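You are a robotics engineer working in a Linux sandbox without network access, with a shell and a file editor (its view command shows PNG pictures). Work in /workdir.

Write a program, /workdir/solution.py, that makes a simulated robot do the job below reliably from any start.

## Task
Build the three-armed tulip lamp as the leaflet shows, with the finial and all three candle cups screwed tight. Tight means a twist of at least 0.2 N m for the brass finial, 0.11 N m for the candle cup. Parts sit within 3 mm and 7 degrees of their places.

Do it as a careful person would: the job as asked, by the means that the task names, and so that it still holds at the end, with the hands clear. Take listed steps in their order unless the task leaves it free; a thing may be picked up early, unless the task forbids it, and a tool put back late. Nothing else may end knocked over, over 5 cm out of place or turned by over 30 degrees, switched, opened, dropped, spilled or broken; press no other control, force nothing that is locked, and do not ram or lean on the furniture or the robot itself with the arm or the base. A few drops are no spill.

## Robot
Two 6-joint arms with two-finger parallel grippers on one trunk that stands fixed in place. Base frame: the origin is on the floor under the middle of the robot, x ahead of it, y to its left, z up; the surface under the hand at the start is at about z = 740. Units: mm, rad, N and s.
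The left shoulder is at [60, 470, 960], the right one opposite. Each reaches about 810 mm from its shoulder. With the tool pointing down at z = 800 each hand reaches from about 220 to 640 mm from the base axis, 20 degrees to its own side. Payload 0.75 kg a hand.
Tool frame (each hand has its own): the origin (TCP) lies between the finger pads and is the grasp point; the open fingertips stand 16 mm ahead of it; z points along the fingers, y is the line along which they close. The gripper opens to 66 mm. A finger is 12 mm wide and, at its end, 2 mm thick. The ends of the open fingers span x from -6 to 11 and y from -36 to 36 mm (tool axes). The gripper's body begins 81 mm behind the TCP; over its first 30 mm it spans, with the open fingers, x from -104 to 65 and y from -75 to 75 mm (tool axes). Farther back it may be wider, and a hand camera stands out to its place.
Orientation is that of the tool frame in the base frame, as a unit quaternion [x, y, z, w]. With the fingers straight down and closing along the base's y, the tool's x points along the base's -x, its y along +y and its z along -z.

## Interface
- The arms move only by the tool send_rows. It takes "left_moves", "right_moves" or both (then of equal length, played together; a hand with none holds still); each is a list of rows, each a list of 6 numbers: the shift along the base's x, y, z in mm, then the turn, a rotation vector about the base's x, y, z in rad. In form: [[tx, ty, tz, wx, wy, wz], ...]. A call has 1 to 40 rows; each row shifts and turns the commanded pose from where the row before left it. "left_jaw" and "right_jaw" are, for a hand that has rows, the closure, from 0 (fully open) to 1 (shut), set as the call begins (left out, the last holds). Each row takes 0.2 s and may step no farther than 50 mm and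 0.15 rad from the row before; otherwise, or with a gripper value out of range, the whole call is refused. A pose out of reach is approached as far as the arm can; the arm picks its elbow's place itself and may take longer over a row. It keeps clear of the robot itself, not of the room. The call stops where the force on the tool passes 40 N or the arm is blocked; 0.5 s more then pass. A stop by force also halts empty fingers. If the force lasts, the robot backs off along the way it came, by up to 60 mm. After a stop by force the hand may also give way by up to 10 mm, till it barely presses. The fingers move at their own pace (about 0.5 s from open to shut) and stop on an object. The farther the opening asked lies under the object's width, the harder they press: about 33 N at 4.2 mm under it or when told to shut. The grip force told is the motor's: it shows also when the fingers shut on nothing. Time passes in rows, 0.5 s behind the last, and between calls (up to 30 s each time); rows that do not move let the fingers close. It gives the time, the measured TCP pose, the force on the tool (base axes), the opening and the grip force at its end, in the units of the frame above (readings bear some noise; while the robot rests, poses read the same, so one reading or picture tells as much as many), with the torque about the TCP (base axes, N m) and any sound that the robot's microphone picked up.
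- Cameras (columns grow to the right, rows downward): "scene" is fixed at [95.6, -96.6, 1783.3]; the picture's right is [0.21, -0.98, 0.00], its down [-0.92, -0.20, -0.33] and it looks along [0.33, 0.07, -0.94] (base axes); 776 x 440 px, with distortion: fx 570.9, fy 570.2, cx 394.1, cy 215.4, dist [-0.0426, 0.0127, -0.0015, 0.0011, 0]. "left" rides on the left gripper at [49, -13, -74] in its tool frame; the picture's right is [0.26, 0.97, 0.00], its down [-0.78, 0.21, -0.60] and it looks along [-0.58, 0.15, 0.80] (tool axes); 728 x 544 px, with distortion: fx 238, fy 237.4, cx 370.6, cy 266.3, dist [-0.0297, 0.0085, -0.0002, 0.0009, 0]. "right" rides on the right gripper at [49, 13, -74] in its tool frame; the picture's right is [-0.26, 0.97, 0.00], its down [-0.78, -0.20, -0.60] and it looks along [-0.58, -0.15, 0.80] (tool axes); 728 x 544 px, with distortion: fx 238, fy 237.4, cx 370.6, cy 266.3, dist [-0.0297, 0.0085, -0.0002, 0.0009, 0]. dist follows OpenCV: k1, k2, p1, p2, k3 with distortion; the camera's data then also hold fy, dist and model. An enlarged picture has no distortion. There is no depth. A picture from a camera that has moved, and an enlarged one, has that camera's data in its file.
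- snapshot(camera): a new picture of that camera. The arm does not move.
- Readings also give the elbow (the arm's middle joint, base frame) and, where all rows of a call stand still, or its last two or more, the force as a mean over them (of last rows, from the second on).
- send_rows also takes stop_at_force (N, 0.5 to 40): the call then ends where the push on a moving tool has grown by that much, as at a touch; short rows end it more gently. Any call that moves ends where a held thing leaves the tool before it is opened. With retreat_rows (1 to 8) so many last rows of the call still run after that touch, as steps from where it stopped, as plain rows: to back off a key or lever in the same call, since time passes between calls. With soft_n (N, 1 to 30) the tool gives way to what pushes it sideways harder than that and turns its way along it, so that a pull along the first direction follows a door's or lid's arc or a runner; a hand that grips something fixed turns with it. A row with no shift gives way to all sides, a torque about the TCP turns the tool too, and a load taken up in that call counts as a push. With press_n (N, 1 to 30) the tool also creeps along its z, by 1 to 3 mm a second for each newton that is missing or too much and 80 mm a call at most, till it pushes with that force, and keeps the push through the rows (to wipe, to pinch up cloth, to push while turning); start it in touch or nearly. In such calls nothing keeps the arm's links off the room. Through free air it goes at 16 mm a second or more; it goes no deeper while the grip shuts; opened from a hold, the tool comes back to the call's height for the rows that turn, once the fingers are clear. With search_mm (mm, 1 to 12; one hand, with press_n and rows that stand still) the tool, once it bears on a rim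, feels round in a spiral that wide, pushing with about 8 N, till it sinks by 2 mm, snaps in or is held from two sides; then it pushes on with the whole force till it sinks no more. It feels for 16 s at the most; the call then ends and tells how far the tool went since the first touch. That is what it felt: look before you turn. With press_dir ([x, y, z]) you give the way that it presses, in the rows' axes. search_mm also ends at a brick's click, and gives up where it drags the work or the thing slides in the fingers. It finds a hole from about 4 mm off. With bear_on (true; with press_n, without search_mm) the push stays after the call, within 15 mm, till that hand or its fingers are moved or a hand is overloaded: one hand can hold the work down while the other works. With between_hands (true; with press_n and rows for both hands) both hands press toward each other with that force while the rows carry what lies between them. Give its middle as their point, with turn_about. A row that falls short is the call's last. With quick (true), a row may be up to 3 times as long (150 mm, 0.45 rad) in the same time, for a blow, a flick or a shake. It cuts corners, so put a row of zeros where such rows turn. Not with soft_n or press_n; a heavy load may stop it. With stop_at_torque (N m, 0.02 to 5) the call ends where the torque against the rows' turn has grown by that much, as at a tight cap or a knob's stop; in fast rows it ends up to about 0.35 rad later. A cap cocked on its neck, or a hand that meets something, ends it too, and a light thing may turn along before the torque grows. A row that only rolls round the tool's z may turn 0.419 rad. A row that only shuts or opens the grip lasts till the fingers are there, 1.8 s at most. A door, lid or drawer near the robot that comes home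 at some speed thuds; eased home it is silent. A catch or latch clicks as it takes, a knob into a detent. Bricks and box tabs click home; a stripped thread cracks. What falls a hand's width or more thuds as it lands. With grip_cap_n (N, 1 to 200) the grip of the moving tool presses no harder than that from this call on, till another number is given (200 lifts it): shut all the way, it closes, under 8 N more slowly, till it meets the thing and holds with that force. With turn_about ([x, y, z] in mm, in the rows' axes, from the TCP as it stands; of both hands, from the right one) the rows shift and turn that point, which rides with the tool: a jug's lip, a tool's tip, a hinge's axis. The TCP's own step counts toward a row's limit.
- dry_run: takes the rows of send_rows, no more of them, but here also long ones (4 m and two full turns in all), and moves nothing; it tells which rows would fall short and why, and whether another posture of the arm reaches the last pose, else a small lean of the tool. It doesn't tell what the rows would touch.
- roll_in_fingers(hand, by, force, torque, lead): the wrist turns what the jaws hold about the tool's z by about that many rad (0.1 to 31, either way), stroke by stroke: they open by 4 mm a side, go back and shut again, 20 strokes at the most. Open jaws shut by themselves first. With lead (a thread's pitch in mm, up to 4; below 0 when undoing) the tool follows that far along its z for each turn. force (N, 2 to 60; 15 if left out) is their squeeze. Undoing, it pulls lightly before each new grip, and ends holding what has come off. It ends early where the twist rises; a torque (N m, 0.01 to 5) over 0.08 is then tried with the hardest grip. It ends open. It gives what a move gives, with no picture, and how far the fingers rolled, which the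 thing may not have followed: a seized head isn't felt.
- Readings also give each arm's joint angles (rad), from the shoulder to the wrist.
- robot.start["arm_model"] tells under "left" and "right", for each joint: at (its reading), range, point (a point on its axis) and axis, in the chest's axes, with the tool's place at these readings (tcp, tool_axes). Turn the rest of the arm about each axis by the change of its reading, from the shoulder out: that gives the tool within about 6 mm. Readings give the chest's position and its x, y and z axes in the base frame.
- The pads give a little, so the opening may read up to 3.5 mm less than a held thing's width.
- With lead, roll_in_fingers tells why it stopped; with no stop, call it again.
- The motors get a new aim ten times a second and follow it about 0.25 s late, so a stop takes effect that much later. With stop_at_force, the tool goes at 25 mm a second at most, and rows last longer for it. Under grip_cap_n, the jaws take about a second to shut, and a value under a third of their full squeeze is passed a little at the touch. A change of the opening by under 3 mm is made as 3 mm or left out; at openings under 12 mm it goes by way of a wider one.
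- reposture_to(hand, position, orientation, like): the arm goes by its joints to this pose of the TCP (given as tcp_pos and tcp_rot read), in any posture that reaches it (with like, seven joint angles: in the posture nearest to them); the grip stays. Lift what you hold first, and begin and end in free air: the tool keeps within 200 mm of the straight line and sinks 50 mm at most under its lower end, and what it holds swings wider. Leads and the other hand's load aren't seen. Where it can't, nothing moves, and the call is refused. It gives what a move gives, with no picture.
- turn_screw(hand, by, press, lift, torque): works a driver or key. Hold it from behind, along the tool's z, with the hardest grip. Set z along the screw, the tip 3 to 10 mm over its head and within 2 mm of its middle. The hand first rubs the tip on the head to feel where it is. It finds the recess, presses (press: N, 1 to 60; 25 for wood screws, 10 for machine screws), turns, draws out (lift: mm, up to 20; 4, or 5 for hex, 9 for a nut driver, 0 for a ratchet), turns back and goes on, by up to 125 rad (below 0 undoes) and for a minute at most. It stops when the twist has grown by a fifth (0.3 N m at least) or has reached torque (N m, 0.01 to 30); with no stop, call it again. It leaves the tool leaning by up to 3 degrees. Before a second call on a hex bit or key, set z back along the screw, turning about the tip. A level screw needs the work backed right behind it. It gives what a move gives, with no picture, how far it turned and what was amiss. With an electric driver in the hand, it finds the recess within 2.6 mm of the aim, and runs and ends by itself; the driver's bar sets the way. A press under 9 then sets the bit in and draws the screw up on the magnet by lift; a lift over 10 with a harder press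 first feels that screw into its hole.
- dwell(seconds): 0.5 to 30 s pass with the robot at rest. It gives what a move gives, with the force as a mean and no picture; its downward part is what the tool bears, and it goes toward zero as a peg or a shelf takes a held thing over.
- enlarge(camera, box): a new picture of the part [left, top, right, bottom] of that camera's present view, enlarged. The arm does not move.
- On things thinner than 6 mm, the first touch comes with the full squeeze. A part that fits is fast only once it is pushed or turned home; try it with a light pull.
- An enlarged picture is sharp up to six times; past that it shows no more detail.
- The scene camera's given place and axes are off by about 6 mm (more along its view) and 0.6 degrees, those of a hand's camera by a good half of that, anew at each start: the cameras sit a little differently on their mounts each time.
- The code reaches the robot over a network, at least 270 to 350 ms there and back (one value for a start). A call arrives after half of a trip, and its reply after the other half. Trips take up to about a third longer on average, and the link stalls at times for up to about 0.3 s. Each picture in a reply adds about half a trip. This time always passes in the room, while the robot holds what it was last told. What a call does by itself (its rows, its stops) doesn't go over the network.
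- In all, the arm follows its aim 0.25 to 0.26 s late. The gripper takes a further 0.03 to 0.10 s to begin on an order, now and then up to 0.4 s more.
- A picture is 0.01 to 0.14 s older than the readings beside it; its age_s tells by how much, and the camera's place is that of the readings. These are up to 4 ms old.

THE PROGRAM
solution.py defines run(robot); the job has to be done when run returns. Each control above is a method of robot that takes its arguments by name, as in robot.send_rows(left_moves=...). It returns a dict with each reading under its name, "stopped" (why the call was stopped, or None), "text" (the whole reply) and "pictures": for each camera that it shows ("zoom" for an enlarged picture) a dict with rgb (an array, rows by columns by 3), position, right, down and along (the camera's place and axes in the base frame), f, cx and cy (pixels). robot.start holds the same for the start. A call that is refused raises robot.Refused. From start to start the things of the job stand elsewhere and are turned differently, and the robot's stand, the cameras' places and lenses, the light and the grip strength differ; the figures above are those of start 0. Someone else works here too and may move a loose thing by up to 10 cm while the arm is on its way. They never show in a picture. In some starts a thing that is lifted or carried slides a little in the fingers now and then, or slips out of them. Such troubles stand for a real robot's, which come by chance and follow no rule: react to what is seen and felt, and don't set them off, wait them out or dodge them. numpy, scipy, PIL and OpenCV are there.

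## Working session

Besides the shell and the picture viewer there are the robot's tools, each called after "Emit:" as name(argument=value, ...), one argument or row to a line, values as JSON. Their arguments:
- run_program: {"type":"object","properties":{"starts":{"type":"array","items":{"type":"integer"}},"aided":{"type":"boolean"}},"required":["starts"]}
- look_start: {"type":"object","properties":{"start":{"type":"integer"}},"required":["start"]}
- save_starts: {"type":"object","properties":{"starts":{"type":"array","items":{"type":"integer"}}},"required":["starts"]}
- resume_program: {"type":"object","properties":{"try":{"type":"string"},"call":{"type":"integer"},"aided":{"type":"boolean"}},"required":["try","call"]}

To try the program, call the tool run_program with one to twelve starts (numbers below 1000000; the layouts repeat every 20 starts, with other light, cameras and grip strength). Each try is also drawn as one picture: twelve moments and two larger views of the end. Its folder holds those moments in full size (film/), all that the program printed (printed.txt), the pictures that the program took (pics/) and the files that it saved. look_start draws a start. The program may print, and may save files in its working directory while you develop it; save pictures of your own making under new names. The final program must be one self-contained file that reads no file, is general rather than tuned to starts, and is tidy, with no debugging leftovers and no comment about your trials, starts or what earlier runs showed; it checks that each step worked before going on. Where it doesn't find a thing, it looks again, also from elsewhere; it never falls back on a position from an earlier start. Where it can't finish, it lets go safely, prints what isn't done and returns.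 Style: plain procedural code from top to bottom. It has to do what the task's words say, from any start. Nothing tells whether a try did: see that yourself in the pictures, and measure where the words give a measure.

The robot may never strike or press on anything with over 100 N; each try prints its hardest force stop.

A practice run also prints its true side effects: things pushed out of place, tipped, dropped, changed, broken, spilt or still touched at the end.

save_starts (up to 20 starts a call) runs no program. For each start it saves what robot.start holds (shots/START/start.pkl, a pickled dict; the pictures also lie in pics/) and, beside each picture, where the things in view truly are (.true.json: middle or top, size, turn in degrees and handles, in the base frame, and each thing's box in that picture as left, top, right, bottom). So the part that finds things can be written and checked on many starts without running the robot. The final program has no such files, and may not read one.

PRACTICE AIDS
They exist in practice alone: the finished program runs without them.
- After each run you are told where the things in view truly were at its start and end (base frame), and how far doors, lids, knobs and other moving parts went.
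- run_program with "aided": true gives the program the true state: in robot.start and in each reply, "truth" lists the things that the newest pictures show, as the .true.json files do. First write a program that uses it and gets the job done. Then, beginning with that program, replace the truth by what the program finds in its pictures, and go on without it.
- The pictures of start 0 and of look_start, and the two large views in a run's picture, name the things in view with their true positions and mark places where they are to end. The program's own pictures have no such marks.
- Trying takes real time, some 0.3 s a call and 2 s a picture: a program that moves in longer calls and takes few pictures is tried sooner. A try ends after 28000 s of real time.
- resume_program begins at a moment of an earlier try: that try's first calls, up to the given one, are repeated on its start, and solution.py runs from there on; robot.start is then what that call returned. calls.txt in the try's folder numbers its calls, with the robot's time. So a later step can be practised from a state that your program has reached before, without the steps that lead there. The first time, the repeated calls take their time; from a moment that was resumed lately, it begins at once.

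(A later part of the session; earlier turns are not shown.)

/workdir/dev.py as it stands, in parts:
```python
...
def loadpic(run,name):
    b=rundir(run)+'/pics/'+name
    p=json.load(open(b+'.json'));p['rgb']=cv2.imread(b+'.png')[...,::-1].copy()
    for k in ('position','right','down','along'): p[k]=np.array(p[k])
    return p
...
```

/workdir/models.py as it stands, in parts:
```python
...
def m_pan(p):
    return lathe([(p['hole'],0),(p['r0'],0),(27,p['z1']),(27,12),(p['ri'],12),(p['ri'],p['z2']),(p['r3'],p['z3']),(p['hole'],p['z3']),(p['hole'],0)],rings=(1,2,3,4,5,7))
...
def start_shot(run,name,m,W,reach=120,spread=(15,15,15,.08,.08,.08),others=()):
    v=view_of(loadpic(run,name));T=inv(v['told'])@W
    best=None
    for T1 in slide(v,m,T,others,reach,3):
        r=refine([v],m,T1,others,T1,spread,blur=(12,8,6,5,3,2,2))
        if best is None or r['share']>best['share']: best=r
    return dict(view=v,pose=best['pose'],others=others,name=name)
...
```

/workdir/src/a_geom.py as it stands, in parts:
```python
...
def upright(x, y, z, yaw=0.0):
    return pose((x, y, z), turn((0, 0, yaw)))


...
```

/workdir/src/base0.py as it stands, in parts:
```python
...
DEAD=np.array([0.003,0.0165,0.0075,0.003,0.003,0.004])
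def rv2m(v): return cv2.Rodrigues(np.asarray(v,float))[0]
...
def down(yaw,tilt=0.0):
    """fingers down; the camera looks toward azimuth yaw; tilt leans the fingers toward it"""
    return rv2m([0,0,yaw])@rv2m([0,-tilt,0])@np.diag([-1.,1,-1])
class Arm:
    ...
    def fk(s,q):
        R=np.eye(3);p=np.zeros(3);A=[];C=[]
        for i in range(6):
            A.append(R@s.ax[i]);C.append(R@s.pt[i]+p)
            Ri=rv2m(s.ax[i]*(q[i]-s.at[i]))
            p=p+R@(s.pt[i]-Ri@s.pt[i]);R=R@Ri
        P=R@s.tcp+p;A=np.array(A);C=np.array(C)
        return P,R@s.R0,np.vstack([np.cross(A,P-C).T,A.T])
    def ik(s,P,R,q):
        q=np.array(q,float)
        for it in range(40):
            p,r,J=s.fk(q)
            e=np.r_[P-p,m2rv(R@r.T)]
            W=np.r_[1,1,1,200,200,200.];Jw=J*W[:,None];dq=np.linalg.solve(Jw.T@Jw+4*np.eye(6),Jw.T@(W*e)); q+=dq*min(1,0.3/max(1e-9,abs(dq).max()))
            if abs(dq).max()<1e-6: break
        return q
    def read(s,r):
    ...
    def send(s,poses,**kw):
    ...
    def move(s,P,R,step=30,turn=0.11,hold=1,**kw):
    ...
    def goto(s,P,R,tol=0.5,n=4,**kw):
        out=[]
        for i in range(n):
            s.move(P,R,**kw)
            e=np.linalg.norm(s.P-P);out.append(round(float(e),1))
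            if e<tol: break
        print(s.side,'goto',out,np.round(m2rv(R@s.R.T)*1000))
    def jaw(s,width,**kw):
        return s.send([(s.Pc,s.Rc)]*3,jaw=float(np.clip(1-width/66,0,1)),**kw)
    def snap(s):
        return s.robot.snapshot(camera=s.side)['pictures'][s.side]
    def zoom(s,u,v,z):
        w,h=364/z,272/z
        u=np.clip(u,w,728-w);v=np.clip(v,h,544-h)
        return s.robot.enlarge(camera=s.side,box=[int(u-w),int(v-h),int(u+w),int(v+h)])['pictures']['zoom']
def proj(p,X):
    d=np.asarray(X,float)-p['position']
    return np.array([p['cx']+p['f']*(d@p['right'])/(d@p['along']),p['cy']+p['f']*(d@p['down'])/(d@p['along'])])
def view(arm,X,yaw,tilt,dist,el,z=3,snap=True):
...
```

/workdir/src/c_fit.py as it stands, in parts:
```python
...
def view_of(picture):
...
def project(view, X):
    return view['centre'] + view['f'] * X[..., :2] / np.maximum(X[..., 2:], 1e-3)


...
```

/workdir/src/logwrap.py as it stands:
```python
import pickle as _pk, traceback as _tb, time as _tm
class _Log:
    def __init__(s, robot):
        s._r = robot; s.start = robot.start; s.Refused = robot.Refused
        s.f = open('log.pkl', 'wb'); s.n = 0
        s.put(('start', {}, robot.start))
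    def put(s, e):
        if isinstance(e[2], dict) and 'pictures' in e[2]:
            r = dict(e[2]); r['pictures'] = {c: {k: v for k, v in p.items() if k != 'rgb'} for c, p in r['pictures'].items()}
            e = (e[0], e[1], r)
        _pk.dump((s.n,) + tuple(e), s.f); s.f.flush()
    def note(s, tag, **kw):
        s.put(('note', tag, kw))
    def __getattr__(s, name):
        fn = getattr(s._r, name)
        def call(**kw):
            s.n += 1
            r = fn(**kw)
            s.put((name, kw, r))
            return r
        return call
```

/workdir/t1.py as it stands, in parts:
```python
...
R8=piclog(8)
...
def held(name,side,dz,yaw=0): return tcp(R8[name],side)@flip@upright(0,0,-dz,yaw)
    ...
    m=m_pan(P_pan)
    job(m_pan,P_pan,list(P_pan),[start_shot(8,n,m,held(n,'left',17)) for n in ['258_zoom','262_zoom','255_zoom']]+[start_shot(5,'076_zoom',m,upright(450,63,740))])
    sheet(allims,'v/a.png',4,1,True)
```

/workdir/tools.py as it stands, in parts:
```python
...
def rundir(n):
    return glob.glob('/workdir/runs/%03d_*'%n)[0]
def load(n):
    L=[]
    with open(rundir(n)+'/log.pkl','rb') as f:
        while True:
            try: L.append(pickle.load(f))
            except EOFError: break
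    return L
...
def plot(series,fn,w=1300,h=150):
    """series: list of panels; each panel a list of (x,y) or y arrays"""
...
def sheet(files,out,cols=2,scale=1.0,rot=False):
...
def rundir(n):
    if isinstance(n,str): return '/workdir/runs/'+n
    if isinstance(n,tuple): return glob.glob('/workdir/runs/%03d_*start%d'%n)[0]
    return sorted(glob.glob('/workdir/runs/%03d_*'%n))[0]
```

View /workdir/v/a.png

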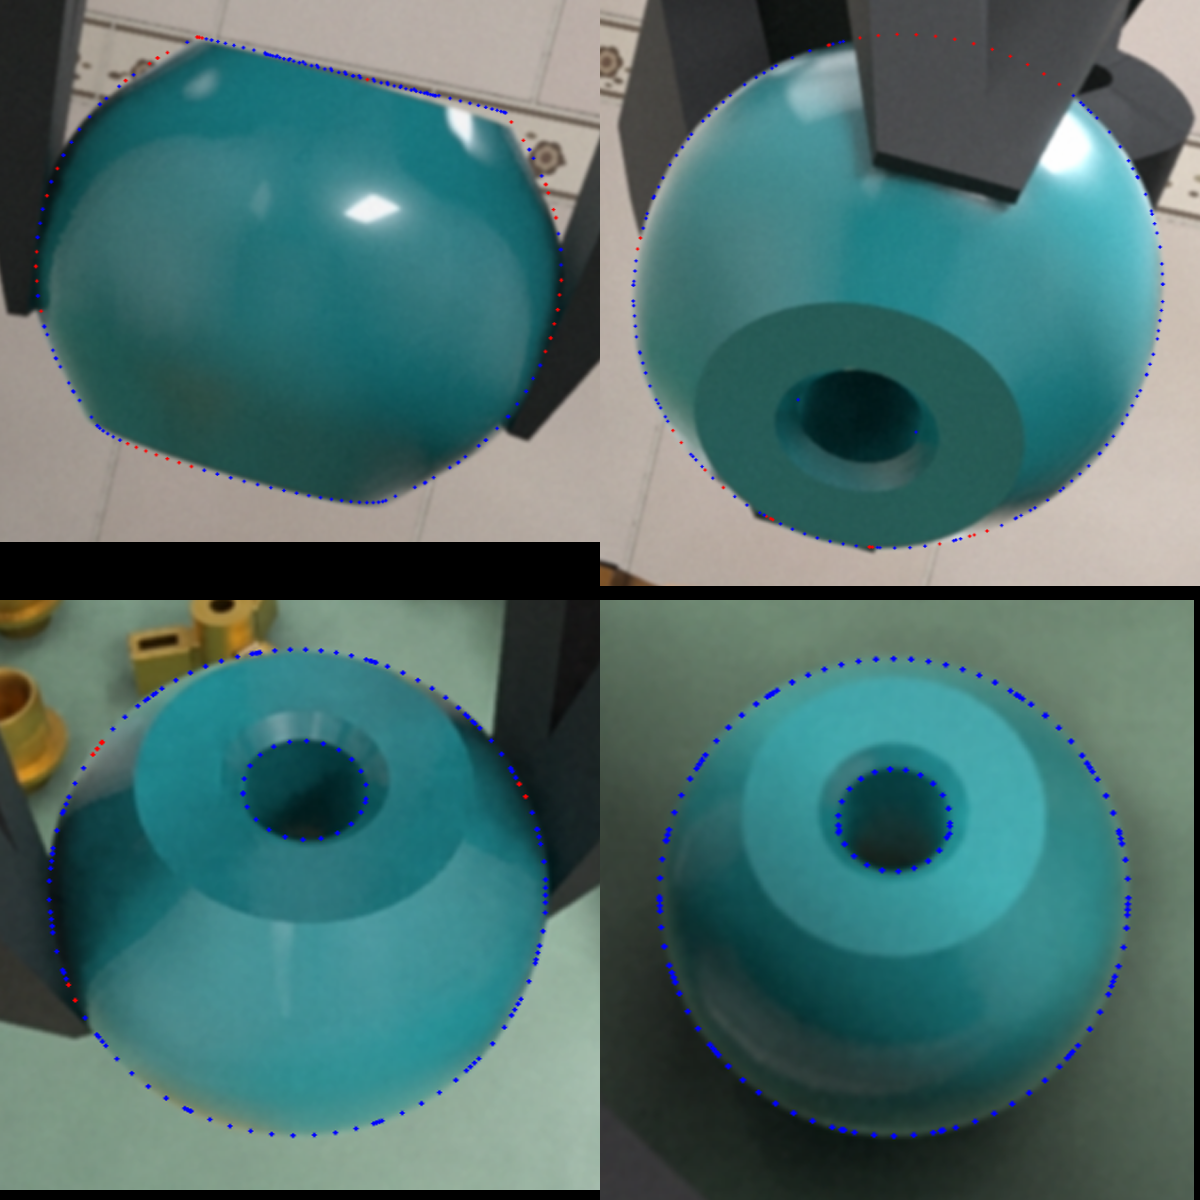

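```bash
cd /workdir && cat > t2.py <<'EOF'
from t1 import *
m=m_pan(P_pan)
for n in ['258_zoom','262_zoom','255_zoom']:
    v=view_of(loadpic(8,n));T=inv(v['told'])@held(n,'left',17);print(n,T[:3,3],project(v,T[:3,3]),R8[n]['left_tcp_pos'])
    s=start_shot(8,n,m,held(n,'left',17));print(s['pose'][:3,3])
v=view_of(loadpic(5,'076_zoom'))
for xy in [(450,63),(434,165),(437,309)]: print(project(v,(inv(v['told'])@upright(*xy,740))[:3,3]))
EOF
python3 t2.py
```

```text
258_zoom [ 32.337  54.199 212.202] [376.058 253.2  ] [328.2, 97.1, 983.1]
[ 24.963  65.529 214.376]
262_zoom [ 25.355  44.499 197.45 ] [339.363 183.651] [330.5, 93.5, 972.2]
[ 11.046  58.284 197.382]
255_zoom [  0.369 -13.264 102.546] [367.769 211.774] [328.0, 97.9, 982.5]
[ -2.986 -12.666  95.771]
[-439.826  360.839]
[-153.827  291.956]
[367.539 261.462]
```

```bash
cd /workdir && sed -i 's/upright(450,63,740)/upright(437,309,740)/' t1.py && python3 t1.py | tail -3
```

```text
hole=3.43(0.09) r0=16.08(0.34) z1=3.94(0.05) ri=23.98(0.04) z2=5.41(0.12) r3=15.00(2.00) z3=2.82(0.20)
share [0.84 0.62 0.84 0.57]
{'hole': 3.43, 'r0': 16.08, 'z1': 3.94, 'ri': 23.98, 'z2': 5.41, 'r3': 15.0, 'z3': 2.82}
```

View /workdir/v/a.png

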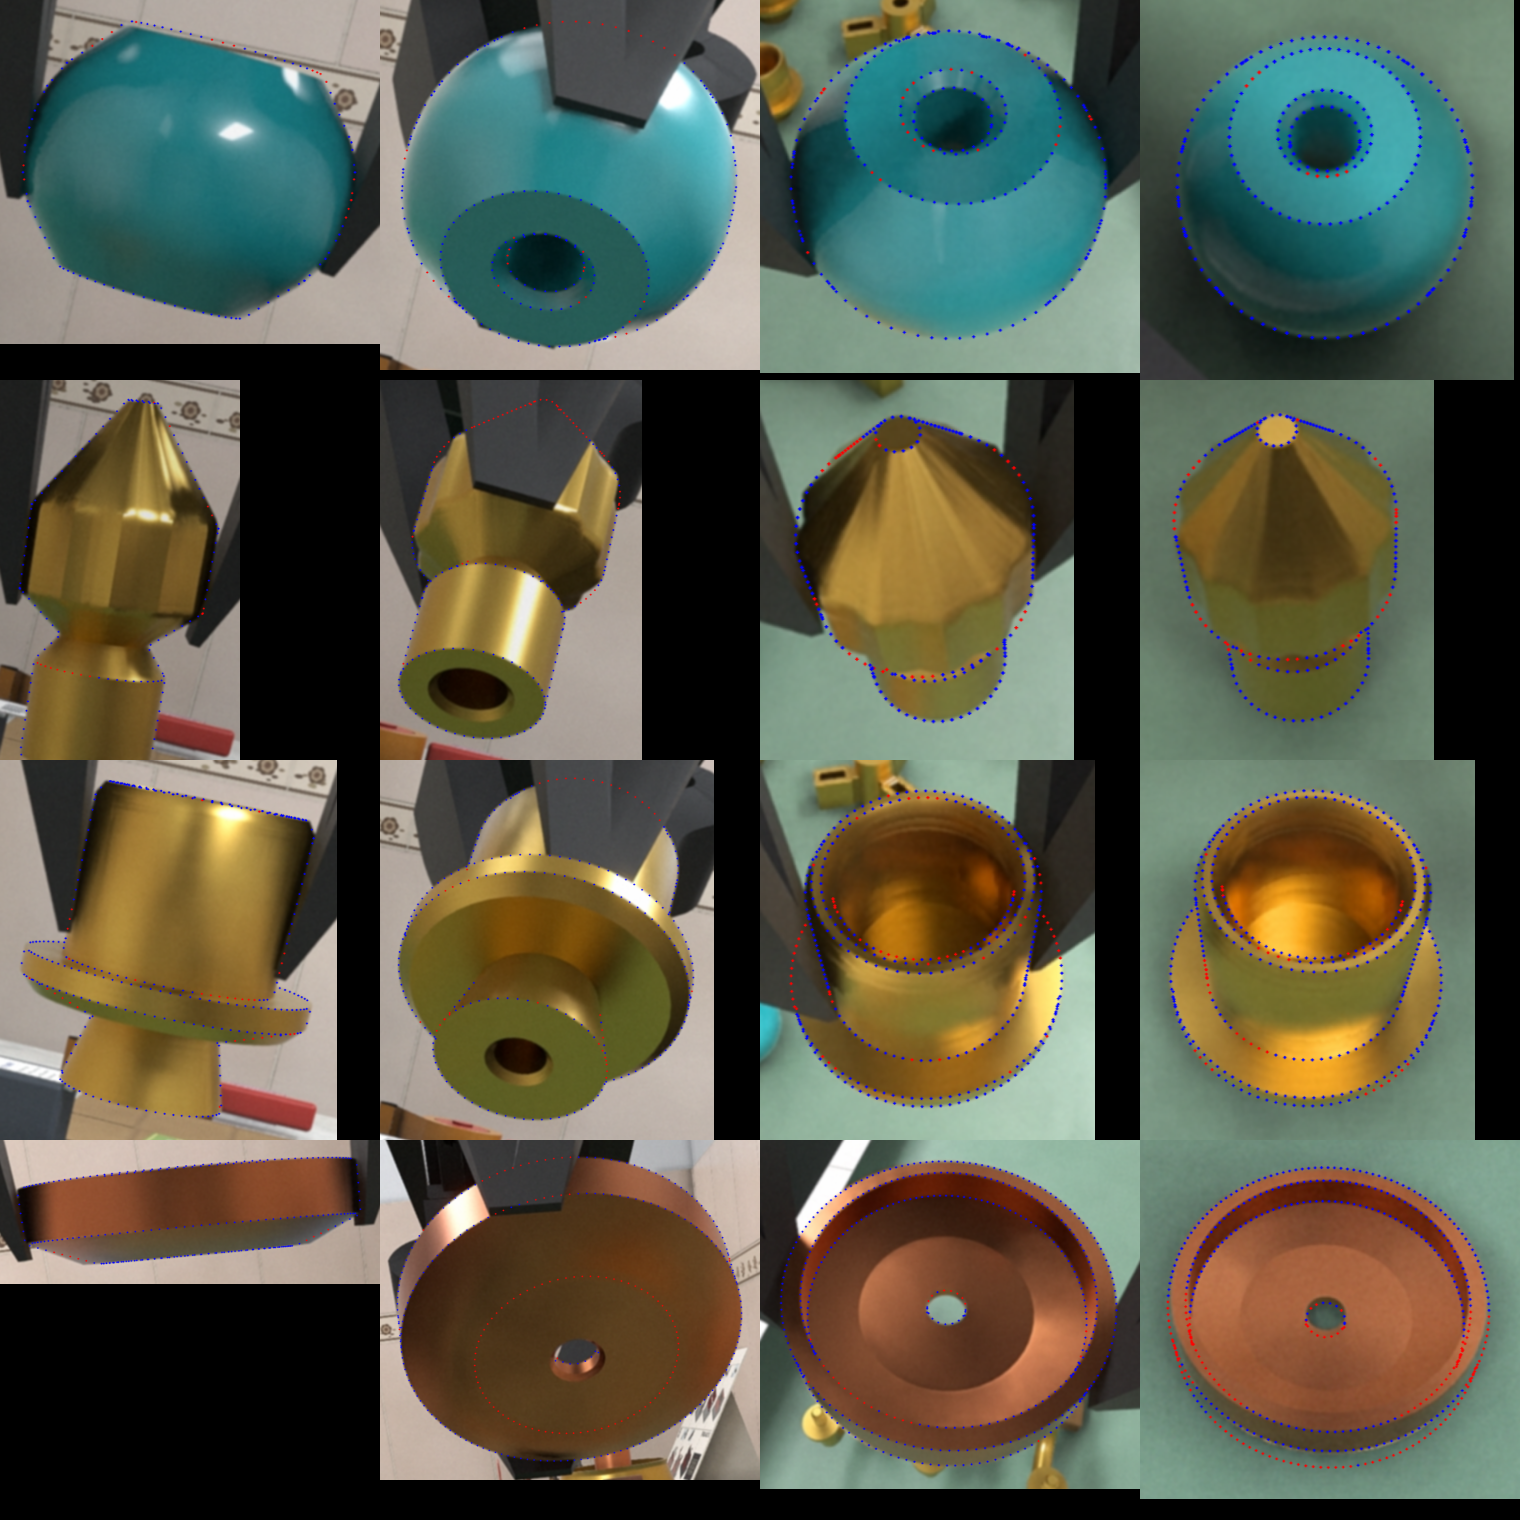

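```bash
cd /workdir && cat src/exp2.py src/exp3.py src/exp4.py; python3 -c "
from tools import *
L=load(8)
for e in L[5:9]:
    print(e[0],e[1],{k:v for k,v in e[3].items() if k not in('text','pictures')})
print(L[6][3].get('text'))
print(L[0][3]['arm_model']['right'])
"
```

```text
def run(robot):
    robot=_Log(robot)
    L=Arm(robot,'left');R=Arm(robot,'right')
    d=np.radians
    view(R,[266,-463,764],d(0),0,150,d(58),3)
    view(R,[286,-383,756],d(20),0,150,d(58),2.5)
    view(R,[220,-253,754],d(60),0,170,d(62),3)
    view(R,[390,-103,800],d(45),0,240,d(55),1.5)
    view(R,[390,-103,810],d(45),d(20),220,d(25),1.8)
    view(R,[496,-455,790],d(0),d(20),200,d(30),2)
    view(L,[260,165,782],d(-60),0,170,d(58),2)
    view(L,[437,309,746],d(-20),0,150,d(58),2.5)
    view(L,[530,240,780],d(-20),d(20),170,d(30),2)
    view(L,[370,165,782],d(-20),d(0),190,d(50),2)
def run(robot):
    robot=_Log(robot)
    A=Arm(robot,'right')
    rng=np.random.default_rng(0)
    d=np.radians
    def raw(P,R,step=30):
        P=np.array(P,float);w=m2rv(R@A.Rc.T)
        n=int(max(1,np.ceil(np.linalg.norm(P-A.Pc)/step),np.ceil(np.linalg.norm(w)/0.12)))
        P0,R0=A.Pc,A.Rc
        q0=A.q
        A.send([(P0+(P-P0)*i/n,rv2m(w*i/n)@R0) for i in range(1,n+1)])
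        qc=A.ik(P,R,A.q)
        q1=A.ik(P0+(P-P0)*(n-1)/n,rv2m(w*(n-1)/n)@R0,A.q)
        s='%s q %s v %s e %s'%(np.round(P),np.round(A.q,2),np.round((qc-q1)*1000),np.round((qc-A.q)*1000,1))
        A.send([(P,R)]*2)
        s+=' -> %s'%np.round((qc-A.q)*1000,1)
        print(s)
    np.set_printoptions(suppress=True,linewidth=200)
    home=([375,-343,920],down(0))
    for k in range(4):
        raw([400,-300,920],down(0));raw(*home)
        for i in range(7):
            a=rng.uniform(-0.3,1.1);r=rng.uniform(230,540)
            raw([60+r*np.cos(a),-470+r*np.sin(a),rng.uniform(910,1000)],down(a+rng.uniform(-1,1),rng.choice([0,0,0.4])))
    raw([400,-300,920],down(0));raw(*home)
import re
def run(robot):
    A=Arm(robot,'right');B=Arm(robot,'left')
    d=np.radians
    B.move([330,330,1000],down(0))
    A.move([330,-330,950],down(0))
    def test(A,P,R):
        P=np.array(P,float)
        up=np.r_[P[:2],930]
        rows=[list(map(float,np.r_[up-A.Pc,m2rv(R@A.Rc.T)])),list(map(float,np.r_[P-up,0,0,0]))]
        t=robot.dry_run(**{A.side+'_moves':rows})['text']
        seen.add(re.sub(r'[\d.]+','#',t))
        m=re.findall(r'short by ([\d.]+) mm and ([\d.]+)',t)
        return '%4.0f'%float(m[-1][0]) if m else '   .'
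    seen=set()
    yaws=[-120,-90,-60,-30,0,30,60,90,120,150,180]
    print('yaw',yaws)
    for y in (-250,-400,-480):
        for x in (195,210,225,240,255):
            print(x,y,''.join(test(A,[x,y,760],down(d(a))) for a in yaws))
    for x in (195,210,225):
        print('L',x,165,''.join(test(B,[x,165,795],down(d(-a))) for a in yaws))
    for s in seen: print(s)
5 send_rows {'stopped': None, 't': 9.5, 'left_tcp_pos': [327.9, 330.1, 1003.7], 'left_tcp_rot': [0.001, 1.0, -0.004, -0.002], 'left_ft_force': [8.3, -4.3, -0.5], 'left_wrist_torque': [0.0, -0.25, 0.0], 'left_grip_width': 66.0, 'left_grip_force': 0.0, 'left_joint angles': [0.476, -0.168, 0.0, 1.946, 0.009, 1.363, 0.471], 'left_elbow': [67.9, 466.0, 1265.8], 'right_tcp_pos': [228.1, -394.1, 820.4], 'right_tcp_rot': [0.003, 1.0, 0.001, 0.001], 'right_ft_force': [9.9, 2.7, -7.9], 'right_wrist_torque': [-0.05, 0.18, 0.01], 'right_grip_width': 66.0, 'right_grip_force': 0.0, 'right_joint angles': [0.422, -0.157, 0.0, 2.688, 0.002, 0.611, 0.426], 'right_elbow': [71.0, -465.0, 1266.1], "right joints allow a turn about the tool's z of": [2.443, -3.142], 'chest position': [0.0, 0.1, 960.0], 'chest axes': [[1.0, 0.0, 0.0], [0.0, 1.0, 0.0], [0.0, 0.0, 1.0]]}
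6 snapshot {'stopped': None, 'taken': ''}
7 send_rows {'stopped': None, 't': 11.2, 'left_tcp_pos': [327.8, 330.3, 1003.8], 'left_tcp_rot': [0.001, 1.0, -0.004, -0.002], 'left_ft_force': [7.0, -4.3, -0.5], 'left_wrist_torque': [-0.05, -0.2, 0.04], 'left_grip_width': 66.0, 'left_grip_force': 0.0, 'left_joint angles': [0.476, -0.168, 0.0, 1.946, 0.009, 1.363, 0.471], 'left_elbow': [67.9, 466.0, 1265.8], 'right_tcp_pos': [231.0, -392.3, 803.6], 'right_tcp_rot': [0.0, 1.0, -0.001, -0.003], 'right_ft_force': [-9.4, -4.9, 5.6], 'right_wrist_torque': [-0.22, 0.3, 0.0], 'right_grip_width': 66.0, 'right_grip_force': 0.1, 'right_joint angles': [0.426, -0.068, 0.0, 2.686, 0.002, 0.531, 0.424], 'right_elbow': [96.2, -454.0, 1262.9], "right joints allow a turn about the tool's z of": [2.269, -2.967], 'chest position': [0.0, 0.1, 960.0], 'chest axes': [[1.0, 0.0, 0.0], [0.0, 1.0, 0.0], [0.0, 0.0, 1.0]]}
8 send_rows {'stopped': None, 't': 12.4, 'left_tcp_pos': [327.8, 330.4, 1004.0], 'left_tcp_rot': [0.001, 1.0, -0.004, -0.002], 'left_ft_force': [6.4, -4.2, -1.5], 'left_wrist_torque': [-0.03, -0.22, 0.06], 'left_grip_width': 66.0, 'left_grip_force': 0.0, 'left_joint angles': [0.476, -0.168, 0.0, 1.948, 0.009, 1.363, 0.471], 'left_elbow': [67.9, 466.0, 1265.8], 'right_tcp_pos': [232.8, -390.0, 805.7], 'right_tcp_rot': [-0.004, 1.0, 0.001, 0.002], 'right_ft_force': [-0.7, -2.3, -11.5], 'right_wrist_torque': [0.04, -0.08, 0.05], 'right_grip_width': 66.0, 'right_grip_force': 0.1, 'right_joint angles': [0.433, -0.075, 0.0, 2.683, 0.002, 0.531, 0.422], 'right_elbow': [93.9, -454.1, 1264.0], "right joints allow a turn about the tool's z of": [2.269, -2.967], 'chest position': [0.0, 0.1, 960.0], 'chest axes': [[1.0, 0.0, 0.0], [0.0, 1.0, 0.0], [0.0, 0.0, 1.0]]}
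taken
{'at': [0.89064, 0.21956, 0.0, 1.48213, 0.0, 1.45229, 0.88837], 'range': [[-3.05433, 3.05433], [-1.81514, 1.22173], [0.0, 0.0], [0.03491, 3.10669], [-3.05433, 3.05433], [-1.8326, 2.19911], [-3.05433, 3.05433]], 'point': [[60.0, -470.0, -48.1], [60.0, -470.0, 0.0], [60.0, -470.0, 0.0], [137.6, -374.0, 279.8], [262.4, -219.8, 253.7], [324.7, -142.8, 240.7], [323.9, -143.8, 135.9]], 'axis': [[0.0, 0.0, 1.0], [-0.7775, 0.6289, 0.0], [0.0, 0.0, 0.0], [-0.7775, 0.6289, 0.0], [0.6235, 0.7708, -0.1305], [-0.7775, 0.6289, 0.0001], [-0.0079, -0.0096, -0.9999]], 'slides': [False, False, False, False, False, False, False], 'tcp': [323.2, -144.7, 41.0], 'tool_axes': [[-1.0, -0.0015, 0.0071], [-0.0016, 1.0, -0.0096], [-0.0071, -0.0096, -0.9999]]}
```

```bash
cd /workdir && ls runs/008_start17/pics | grep -v json | tr '\n' ' '; python3 -c "
from tools import *
d=rundir(8)+'/pics/'
fs=[d+'006_right.png',d+'178_zoom.png',d+'181_zoom.png',d+'105_zoom.png']
ims=[np.clip((cv2.imread(f)/255.)**0.55*255,0,255).astype(np.uint8) for f in fs]
sheet(ims,'v/a.png',2,1,False)
"
```

```text
000_left.png 000_right.png 000_scene.png 007_right.png 013_zoom.png 017_zoom.png 022_zoom.png 025_left.png 026_zoom.png 030_zoom.png 050_right.png 056_zoom.png 059_zoom.png 065_zoom.png 067_left.png 068_zoom.png 071_zoom.png 077_zoom.png 096_right.png 101_zoom.png 105_zoom.png 110_zoom.png 113_left.png 114_zoom.png 117_zoom.png 135_right.png 141_zoom.png 144_zoom.png 149_zoom.png 151_left.png 152_zoom.png 156_zoom.png 173_right.png 178_zoom.png 181_zoom.png 186_zoom.png 188_left.png 189_zoom.png 193_zoom.png 210_right.png 215_zoom.png 218_zoom.png 222_zoom.png 225_left.png 226_zoom.png 242_left.png 247_zoom.png 251_zoom.png 255_zoom.png 257_right.png 258_zoom.png 262_zoom.png 278_left.png 283_zoom.png 286_zoom.png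 291_zoom.png 293_right.png 294_zoom.png 297_zoom.png 313_left.png 319_zoom.png 322_zoom.png 326_zoom.png 328_right.png 329_zoom.png 331_zoom.png 336_zoom.png [ WARN:0@0.227] global loadsave.cpp:275 findDecoder imread_('/workdir/runs/008_start17/pics/006_right.png'): can't open/read file: check file path/integrity
Traceback (most recent call last):
  File "<string>", line 5, in <module>
    ims=[np.clip((cv2.imread(f)/255.)**0.55*255,0,255).astype(np.uint8) for f in fs]
                  ~~~~~~~~~~~~~^~~~~
TypeError: unsupported operand type(s) for /: 'NoneType' and 'float'
```

```bash
cd /workdir && python3 -c "
from tools import *
d=rundir(8)+'/pics/'
fs=[d+'096_right.png',d+'101_zoom.png',d+'181_zoom.png',d+'189_zoom.png']
ims=[np.clip((cv2.imread(f)/255.)**0.55*255,0,255).astype(np.uint8) for f in fs]
sheet(ims,'v/a.png',2,1,False)
"
```

```text
(no output)
```

View /workdir/v/a.png

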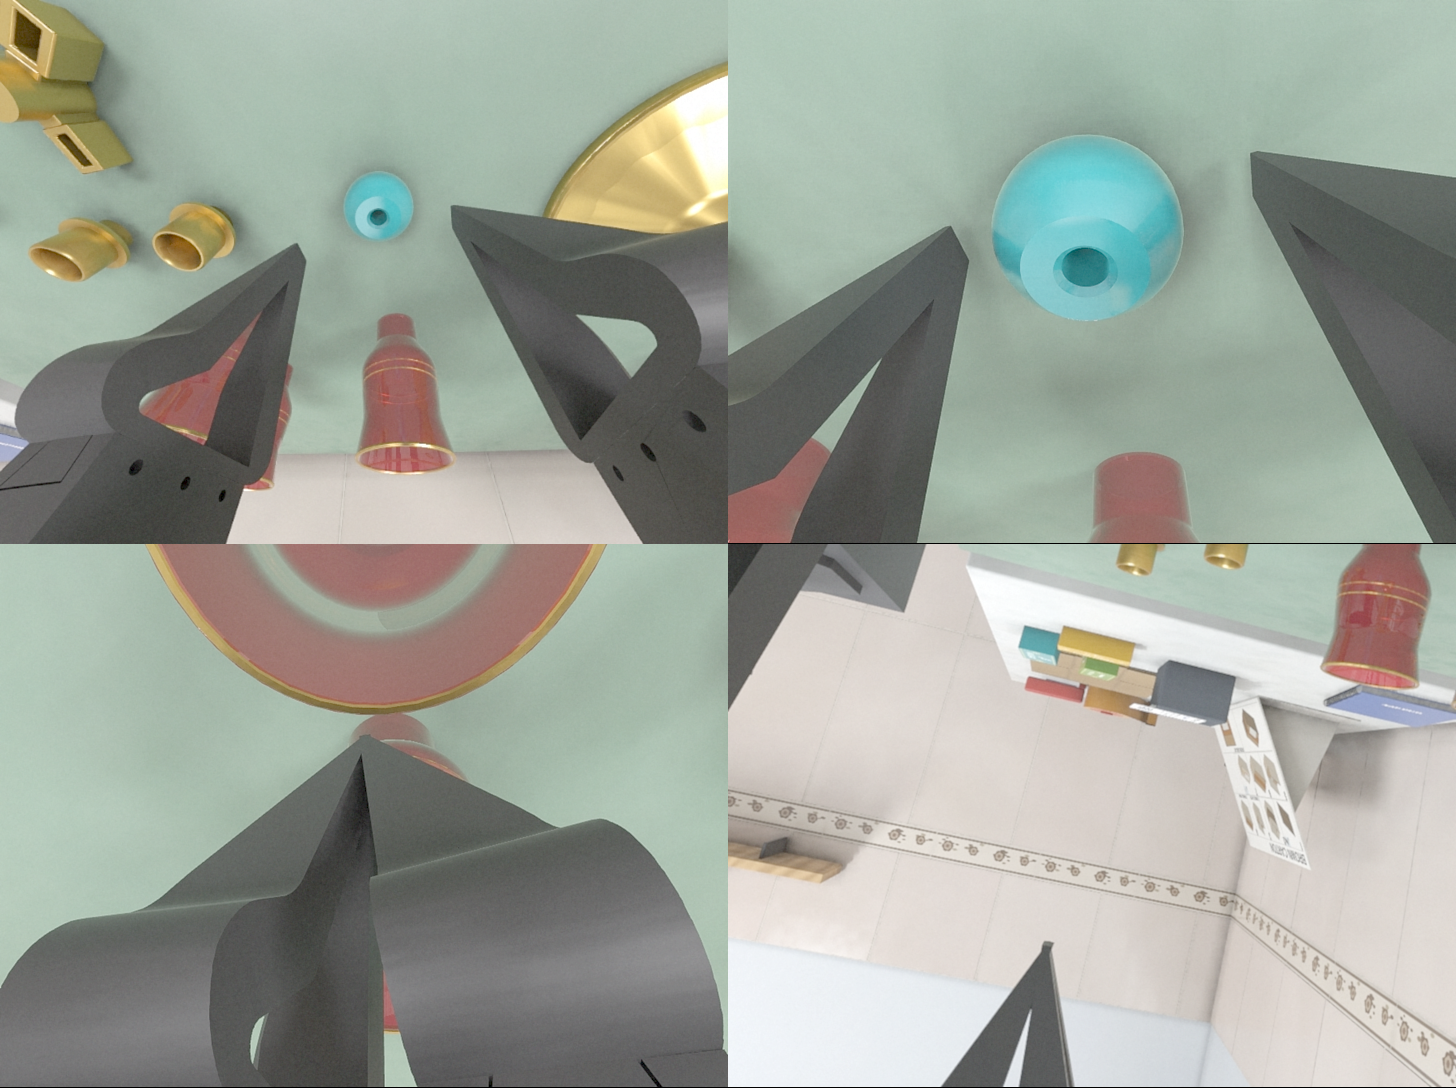

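```bash
cd /workdir && cat > src/exp6.py <<'EOF'
def run(robot):
    robot=_Log(robot)
    L=Arm(robot,'left');A=Arm(robot,'right')
    d=np.radians;rng=np.random.default_rng(1)
    L.move([330,330,1000],down(0))
    def repos(A,P,R):
        r=robot.reposture_to(hand=A.side,position=[float(v) for v in P],orientation=[float(v) for v in Rot.from_matrix(R).as_quat()])
        A.read(r);A.Pc=np.array(P,float);A.Rc=R;A.qc=A.ik(A.Pc,R,A.q)
        robot.note('cmd',side=A.side,qc=A.qc.copy(),q=A.q.copy(),kind='repos')
    def jmove(A,qc,n=None,hold=0,kind='step'):
        P,R,_=A.fk(qc)
        if n is None: n=int(max(1,np.ceil(np.linalg.norm(P-A.Pc)/25),np.ceil(abs(qc-A.qc).max()/0.07)))
        poses=[A.fk(A.qc+(qc-A.qc)*i/n)[:2] for i in range(1,n+1)]
        poses+=[poses[-1]]*hold
        while poses:
            A.send(poses[:40]);poses=poses[40:]
        A.qc=qc.copy()
        robot.note('cmd',side=A.side,qc=qc.copy(),q=A.q.copy(),kind=kind)
    # small steps
    repos(A,[300,-40,960],down(d(40)))
    q0=A.qc.copy()
    for k in range(70):
        amp=rng.choice([0.5,1,1.5,2.5])*DEAD
        jmove(A,q0+0.6*(A.qc-q0)+rng.uniform(-1,1,6)*amp*1.5,n=1,hold=int(rng.choice([0,0,1])))
        if k%7==6: jmove(A,A.qc,n=3,kind='hold')
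    # postures
    T=np.array([330,-280,750.])
    for k in range(60):
        while True:
            a=rng.uniform(-0.1,1.15);r=rng.uniform(260,560)
            P=np.array([60+r*np.cos(a),-470+r*np.sin(a),rng.uniform(915,1010)])
            X=np.array([390,-103,780.]) if rng.random()<0.6 else T
            v=X-P;yaw=np.arctan2(v[1],v[0])+rng.uniform(-0.6,0.6)
            if np.linalg.norm(v[:2])<70: yaw=rng.uniform(-1.7,2.6)
            R=rv2m([0,0,yaw])@rv2m([rng.uniform(-.25,.25),0,0])@down(0,rng.choice([0,0,0.3,-0.15,0.5]))
            C=P+R@A.cam;ax=R@[-0.58,-0.15,0.8]
            q=A.ik(P,R,np.r_[a,0.3,1.5,0,1.3,a-yaw])
            ok=np.linalg.norm(A.fk(q)[0]-P)<0.5 and q[2]>0.75 and abs(q[5])<2.7 and abs(q[3])<0.9 and q[4]>0.5 and q[4]<2.05
            if ok and P[0]>250 and (X-C)@ax/np.linalg.norm(X-C)>0.9 and np.linalg.norm(X-C)<380:
                low=min(A.fk(A.qc+(q-A.qc)*t)[0][2] for t in np.linspace(0,1,12))
                if low>908: break
        pre=q+rng.choice([-1,1],6)*(2*DEAD+0.012)
        if A.fk(pre)[0][2]<900: pre[1]=q[1]-0.045
        jmove(A,pre,kind='far');jmove(A,q,n=2,hold=1,kind='pose')
        A.snap()
    repos(A,[330,-230,980],down(0))
    A.e=np.zeros(6)
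    view(A,[390,-103,806],d(50),d(45),230,d(8),1.9)
    view(A,[390,-103,790],d(50),d(30),190,d(25),1.9)
    p=A.snap();u=proj(p,[390,-103,860]);A.zoom(u[0],u[1],5)
    view(A,[496,-455,790],d(0),d(45),190,d(12),2.2)
    view(A,[496,-455,800],d(0),d(0),150,d(58),2)
    A.move([A.P[0],A.P[1],960],A.R);A.move([330,-330,1000],down(0))
    view(L,[260,165,782],d(0),d(30),130,d(35),2)
    view(L,[370,165,782],d(-10),d(25),130,d(35),2)
    L.move([L.P[0],L.P[1],960],L.R);L.goto([400,330,900],down(0))
    for w in (66,50,35,20,8):
        L.jaw(w);L.snap();L.zoom(370,266,2)
EOF
cat src/logwrap.py src/base0.py src/exp6.py > solution.py && python3 -c "import ast;ast.parse(open('/workdir/solution.py').read())"
```

```text
(no output)
```

Emit:
run_program(
  starts=[0,20],
)

```text
start 0: the program ran to its end; ended at 693 s after 351 calls; force stops 0; side effects: none; picture: runs/009_start0/film.png
truly, at the start (base frame, mm): lamp foot middle [390.0, -103.0, 806.0], turned -58.0 degrees; turquoise bead middle [220.0, -253.0, 754.0], turned -97.0 degrees; lamp hub middle [286.0, -383.0, 756.0], turned -64.0 degrees; lamp arm middle [260.0, 165.0, 782.0], turned -90.0 degrees; drip pan middle [450.0, 63.0, 746.0], turned -98.0 degrees; short candle middle [530.0, 240.0, 780.0], turned -90.0 degrees; tulip shade middle [609.0, -256.0, 790.0], turned -112.0 degrees; lamp arm middle [315.0, 165.0, 782.0], turned -90.0 degrees; drip pan middle [434.0, 165.0, 746.0], turned -91.0 degrees; short candle middle [530.0, 180.0, 780.0], turned -90.0 degrees; tulip shade middle [484.0, -261.0, 790.0], turned -59.0 degrees; lamp arm middle [370.0, 165.0, 782.0], turned -90.0 degrees; drip pan middle [437.0, 309.0, 746.0], turned -114.0 degrees; short candle middle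 [530.0, 120.0, 780.0], turned -90.0 degrees; tulip shade middle [496.0, -455.0, 790.0], turned -88.0 degrees; brass finial middle [266.0, -463.0, 764.0], turned -77.0 degrees
truly, at the end (base frame, mm): lamp foot middle [390.0, -103.0, 806.0], turned -58.0 degrees; turquoise bead middle [220.0, -253.0, 754.0], turned -97.0 degrees; lamp hub middle [286.0, -383.0, 756.0], turned -64.0 degrees; lamp arm middle [260.0, 165.0, 782.0], turned -90.0 degrees; drip pan middle [450.0, 63.0, 746.0], turned -98.0 degrees; short candle middle [530.0, 240.0, 780.0], turned -90.0 degrees; tulip shade middle [609.0, -256.0, 790.0], turned -112.0 degrees; lamp arm middle [315.0, 165.0, 783.0], turned -90.0 degrees; drip pan middle [434.0, 165.0, 746.0], turned -91.0 degrees; short candle middle [530.0, 180.0, 780.0], turned -90.0 degrees; tulip shade middle [484.0, -261.0, 790.0], turned -59.0 degrees; lamp arm middle [370.0, 165.0, 782.0], turned -90.0 degrees; drip pan middle [437.0, 309.0, 746.0], turned -114.0 degrees; short candle middle [530.0, 120.0, 780.0], turned -90.0 degrees; tulip shade middle [496.0, -455.0, 790.0], turned -88.0 degrees; brass finial middle [266.0, -463.0, 764.0], turned -77.0 degrees
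short [ 299.50352544 -210.84949868  820.33214369] [ 300.9 -211.2  820.3]
right goto [2.0, 1.2, 1.4, 1.3] [-2. -7. -6.]
short [ 330.37294207 -174.06076051  890.        ] [ 307.6 -201.8  889.8]
right goto [3.9, 1.4, 0.5, 0.6] [-4. -6.  5.]
short [ 397.12608995 -455.          811.82555173] [ 394.8 -455.7  811.8]
short [ 397.12608995 -455.          811.82555173] [ 393.6 -455.8  810.4]
short [ 397.12608995 -455.          811.82555173] [ 394.7 -455.1  809.7]
right goto [2.5, 2.4, 3.9, 3.2] [ 28. -15.   5.]
short [ 465.51211037 -455.          890.        ] [ 398.7 -452.6  890.2]
short [ 465.51211037 -455.          853.20721442] [ 401.4 -451.1  892.3]
short [ 465.51211037 -455.          853.20721442] [ 402.6 -451.5  891.9]
short [ 465.51211037 -455.          853.20721442] [ 403.8 -451.5  890.3]
short [ 465.51211037 -455.          853.20721442] [ 404.7 -451.   888.8]
right goto [75.2, 73.9, 72.1, 70.6] [  6. 709.  14.]
left goto [3.1, 1.2, 0.9, 0.5] [ 1. -2. -4.]
left goto [2.5, 2.8, 2.5, 2.4] [12.  6. -6.]
left goto [2.4, 0.6, 0.6, 1.1] [-2.  2. -2.]

start 20: the program ran to its end; ended at 682 s after 351 calls; force stops 0; side effects: none; picture: runs/009_start20/film.png
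truly, at the start (base frame, mm): lamp foot middle [390.0, -103.0, 806.0], turned -58.0 degrees; turquoise bead middle [220.0, -253.0, 754.0], turned -97.0 degrees; lamp hub middle [286.0, -383.0, 756.0], turned -64.0 degrees; lamp arm middle [260.0, 165.0, 782.0], turned -90.0 degrees; drip pan middle [450.0, 63.0, 746.0], turned -98.0 degrees; short candle middle [530.0, 240.0, 780.0], turned -90.0 degrees; tulip shade middle [609.0, -256.0, 790.0], turned -112.0 degrees; lamp arm middle [315.0, 165.0, 782.0], turned -90.0 degrees; drip pan middle [434.0, 166.0, 746.0], turned -91.0 degrees; short candle middle [530.0, 180.0, 780.0], turned -90.0 degrees; tulip shade middle [484.0, -261.0, 790.0], turned -59.0 degrees; lamp arm middle [370.0, 165.0, 782.0], turned -90.0 degrees; drip pan middle [437.0, 310.0, 746.0], turned -114.0 degrees; short candle middle [530.0, 120.0, 780.0], turned -90.0 degrees; tulip shade middle [496.0, -455.0, 790.0], turned -88.0 degrees; brass finial middle [266.0, -463.0, 764.0], turned -77.0 degrees
truly, at the end (base frame, mm): lamp foot middle [390.0, -103.0, 806.0], turned -58.0 degrees; turquoise bead middle [220.0, -253.0, 754.0], turned -97.0 degrees; lamp hub middle [286.0, -383.0, 756.0], turned -64.0 degrees; lamp arm middle [260.0, 165.0, 782.0], turned -90.0 degrees; drip pan middle [450.0, 63.0, 746.0], turned -98.0 degrees; short candle middle [530.0, 240.0, 780.0], turned -90.0 degrees; tulip shade middle [609.0, -256.0, 790.0], turned -112.0 degrees; lamp arm middle [315.0, 165.0, 783.0], turned -90.0 degrees; drip pan middle [434.0, 166.0, 746.0], turned -91.0 degrees; short candle middle [530.0, 180.0, 780.0], turned -90.0 degrees; tulip shade middle [484.0, -261.0, 790.0], turned -59.0 degrees; lamp arm middle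 [370.0, 165.0, 782.0], turned -90.0 degrees; drip pan middle [437.0, 310.0, 746.0], turned -114.0 degrees; short candle middle [530.0, 120.0, 780.0], turned -90.0 degrees; tulip shade middle [496.0, -455.0, 790.0], turned -88.0 degrees; brass finial middle [266.0, -463.0, 764.0], turned -77.0 degrees
short [ 299.50352544 -210.84949868  820.33214369] [ 301.3 -209.5  821.2]
right goto [2.6, 1.9, 2.4, 1.9] [-5. -1. -6.]
short [ 330.37294207 -174.06076051  890.        ] [ 308.5 -203.   890.3]
right goto [5.1, 1.1, 0.8, 1.0] [ 2. -6.  7.]
short [ 397.12608995 -455.          811.82555173] [ 396.2 -456.4  813.6]
short [ 397.12608995 -455.          811.82555173] [ 394.8 -454.9  811.6]
short [ 397.12608995 -455.          811.82555173] [ 394.1 -455.1  809.5]
right goto [2.4, 2.4, 2.3, 3.8] [ 31. -15.  -2.]
short [ 465.51211037 -455.          890.        ] [ 401.  -455.2  891.6]
short [ 465.51211037 -455.          853.20721442] [ 402.  -454.9  890. ]
short [ 465.51211037 -455.          853.20721442] [ 402.9 -454.6  888.1]
right goto [73.4, 71.7, 5.7, 1.8] [ 4. -8. -2.]
left goto [2.1, 0.6, 1.1, 1.0] [-2. -4.  1.]
left goto [4.3, 2.5, 2.6, 2.1] [  9.   2. -11.]
left goto [2.5, 0.9, 1.3, 1.3] [ 2. -2. -2.]
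```

```bash
cd /workdir && cat > t3.py <<'EOF'
from tools import *
L=load((9,0))
N=[e[3] for e in L if e[1]=='note' and e[3]['side']=='right']
S=[n for n in N if n['kind'] in('step','hold','repos')][:81]
qc=np.array([n['qc'] for n in S]);q=np.array([n['q'] for n in S]);q0=qc[0]
plot([[(qc[:,j]-q0[j])*1000,(q[:,j]-q0[j])*1000,(qc[:,j]-q[:,j])*1000] for j in range(6)],'v/p.png',w=1300,h=190)
print([i for i,n in enumerate(S) if n['kind']=='hold'],q0)
for e in L:
    if e[1]=='send_rows' and any('reach' in k for k in e[3]): print(e[0],{k:v for k,v in e[3].items() if 'reach' in k})
EOF
python3 t3.py | cut -c1-420 | head -20
```

```text
[8, 16, 24, 32, 40, 48, 56, 64, 72, 80] [1.062 0.494 1.197 0.    1.451 0.363]
284 {'right hand out of reach, approached as far as the arm can': 'row 1 (row 1: joint 6 at its end (1 is at the shoulder); short by 9.0 mm and 0.035 rad)'}
289 {'right hand out of reach, approached as far as the arm can': "row 1 (row 1: the arm can't take that pose from this posture; short by 7.0 mm and 0.035 rad)"}
301 {'right hand out of reach, approached as far as the arm can': 'row 1 (row 1: joint 6 at its end (1 is at the shoulder); short by 9.0 mm and 0.052 rad)'}
302 {'right hand out of reach, approached as far as the arm can': 'row 1 (row 1: joint 6 at its end (1 is at the shoulder); short by 4.0 mm and 0.035 rad)'}
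303 {'right hand out of reach, approached as far as the arm can': 'row 1 (row 1: joint 6 at its end (1 is at the shoulder); short by 3.0 mm and 0.035 rad)'}
307 {'right hand out of reach, approached as far as the arm can': "row 1 (row 1: the arm can't take that pose from this posture; short by 11.0 mm and 0.105 rad)"}
308 {'right hand out of reach, approached as far as the arm can': "row 1 (row 1: the arm can't take that pose from this posture; short by 11.0 mm and 0.105 rad)"}
309 {'right hand out of reach, approached as far as the arm can': "row 1 (row 1: the arm can't take that pose from this posture; short by 12.0 mm and 0.105 rad)"}
310 {'right hand out of reach, approached as far as the arm can': "row 1 (row 1: the arm can't take that pose from this posture; short by 12.0 mm and 0.105 rad)"}
311 {'right hand out of reach, approached as far as the arm can': "row 1 (row 1: the arm can't take that pose from this posture; short by 11.0 mm and 0.105 rad)"}
```

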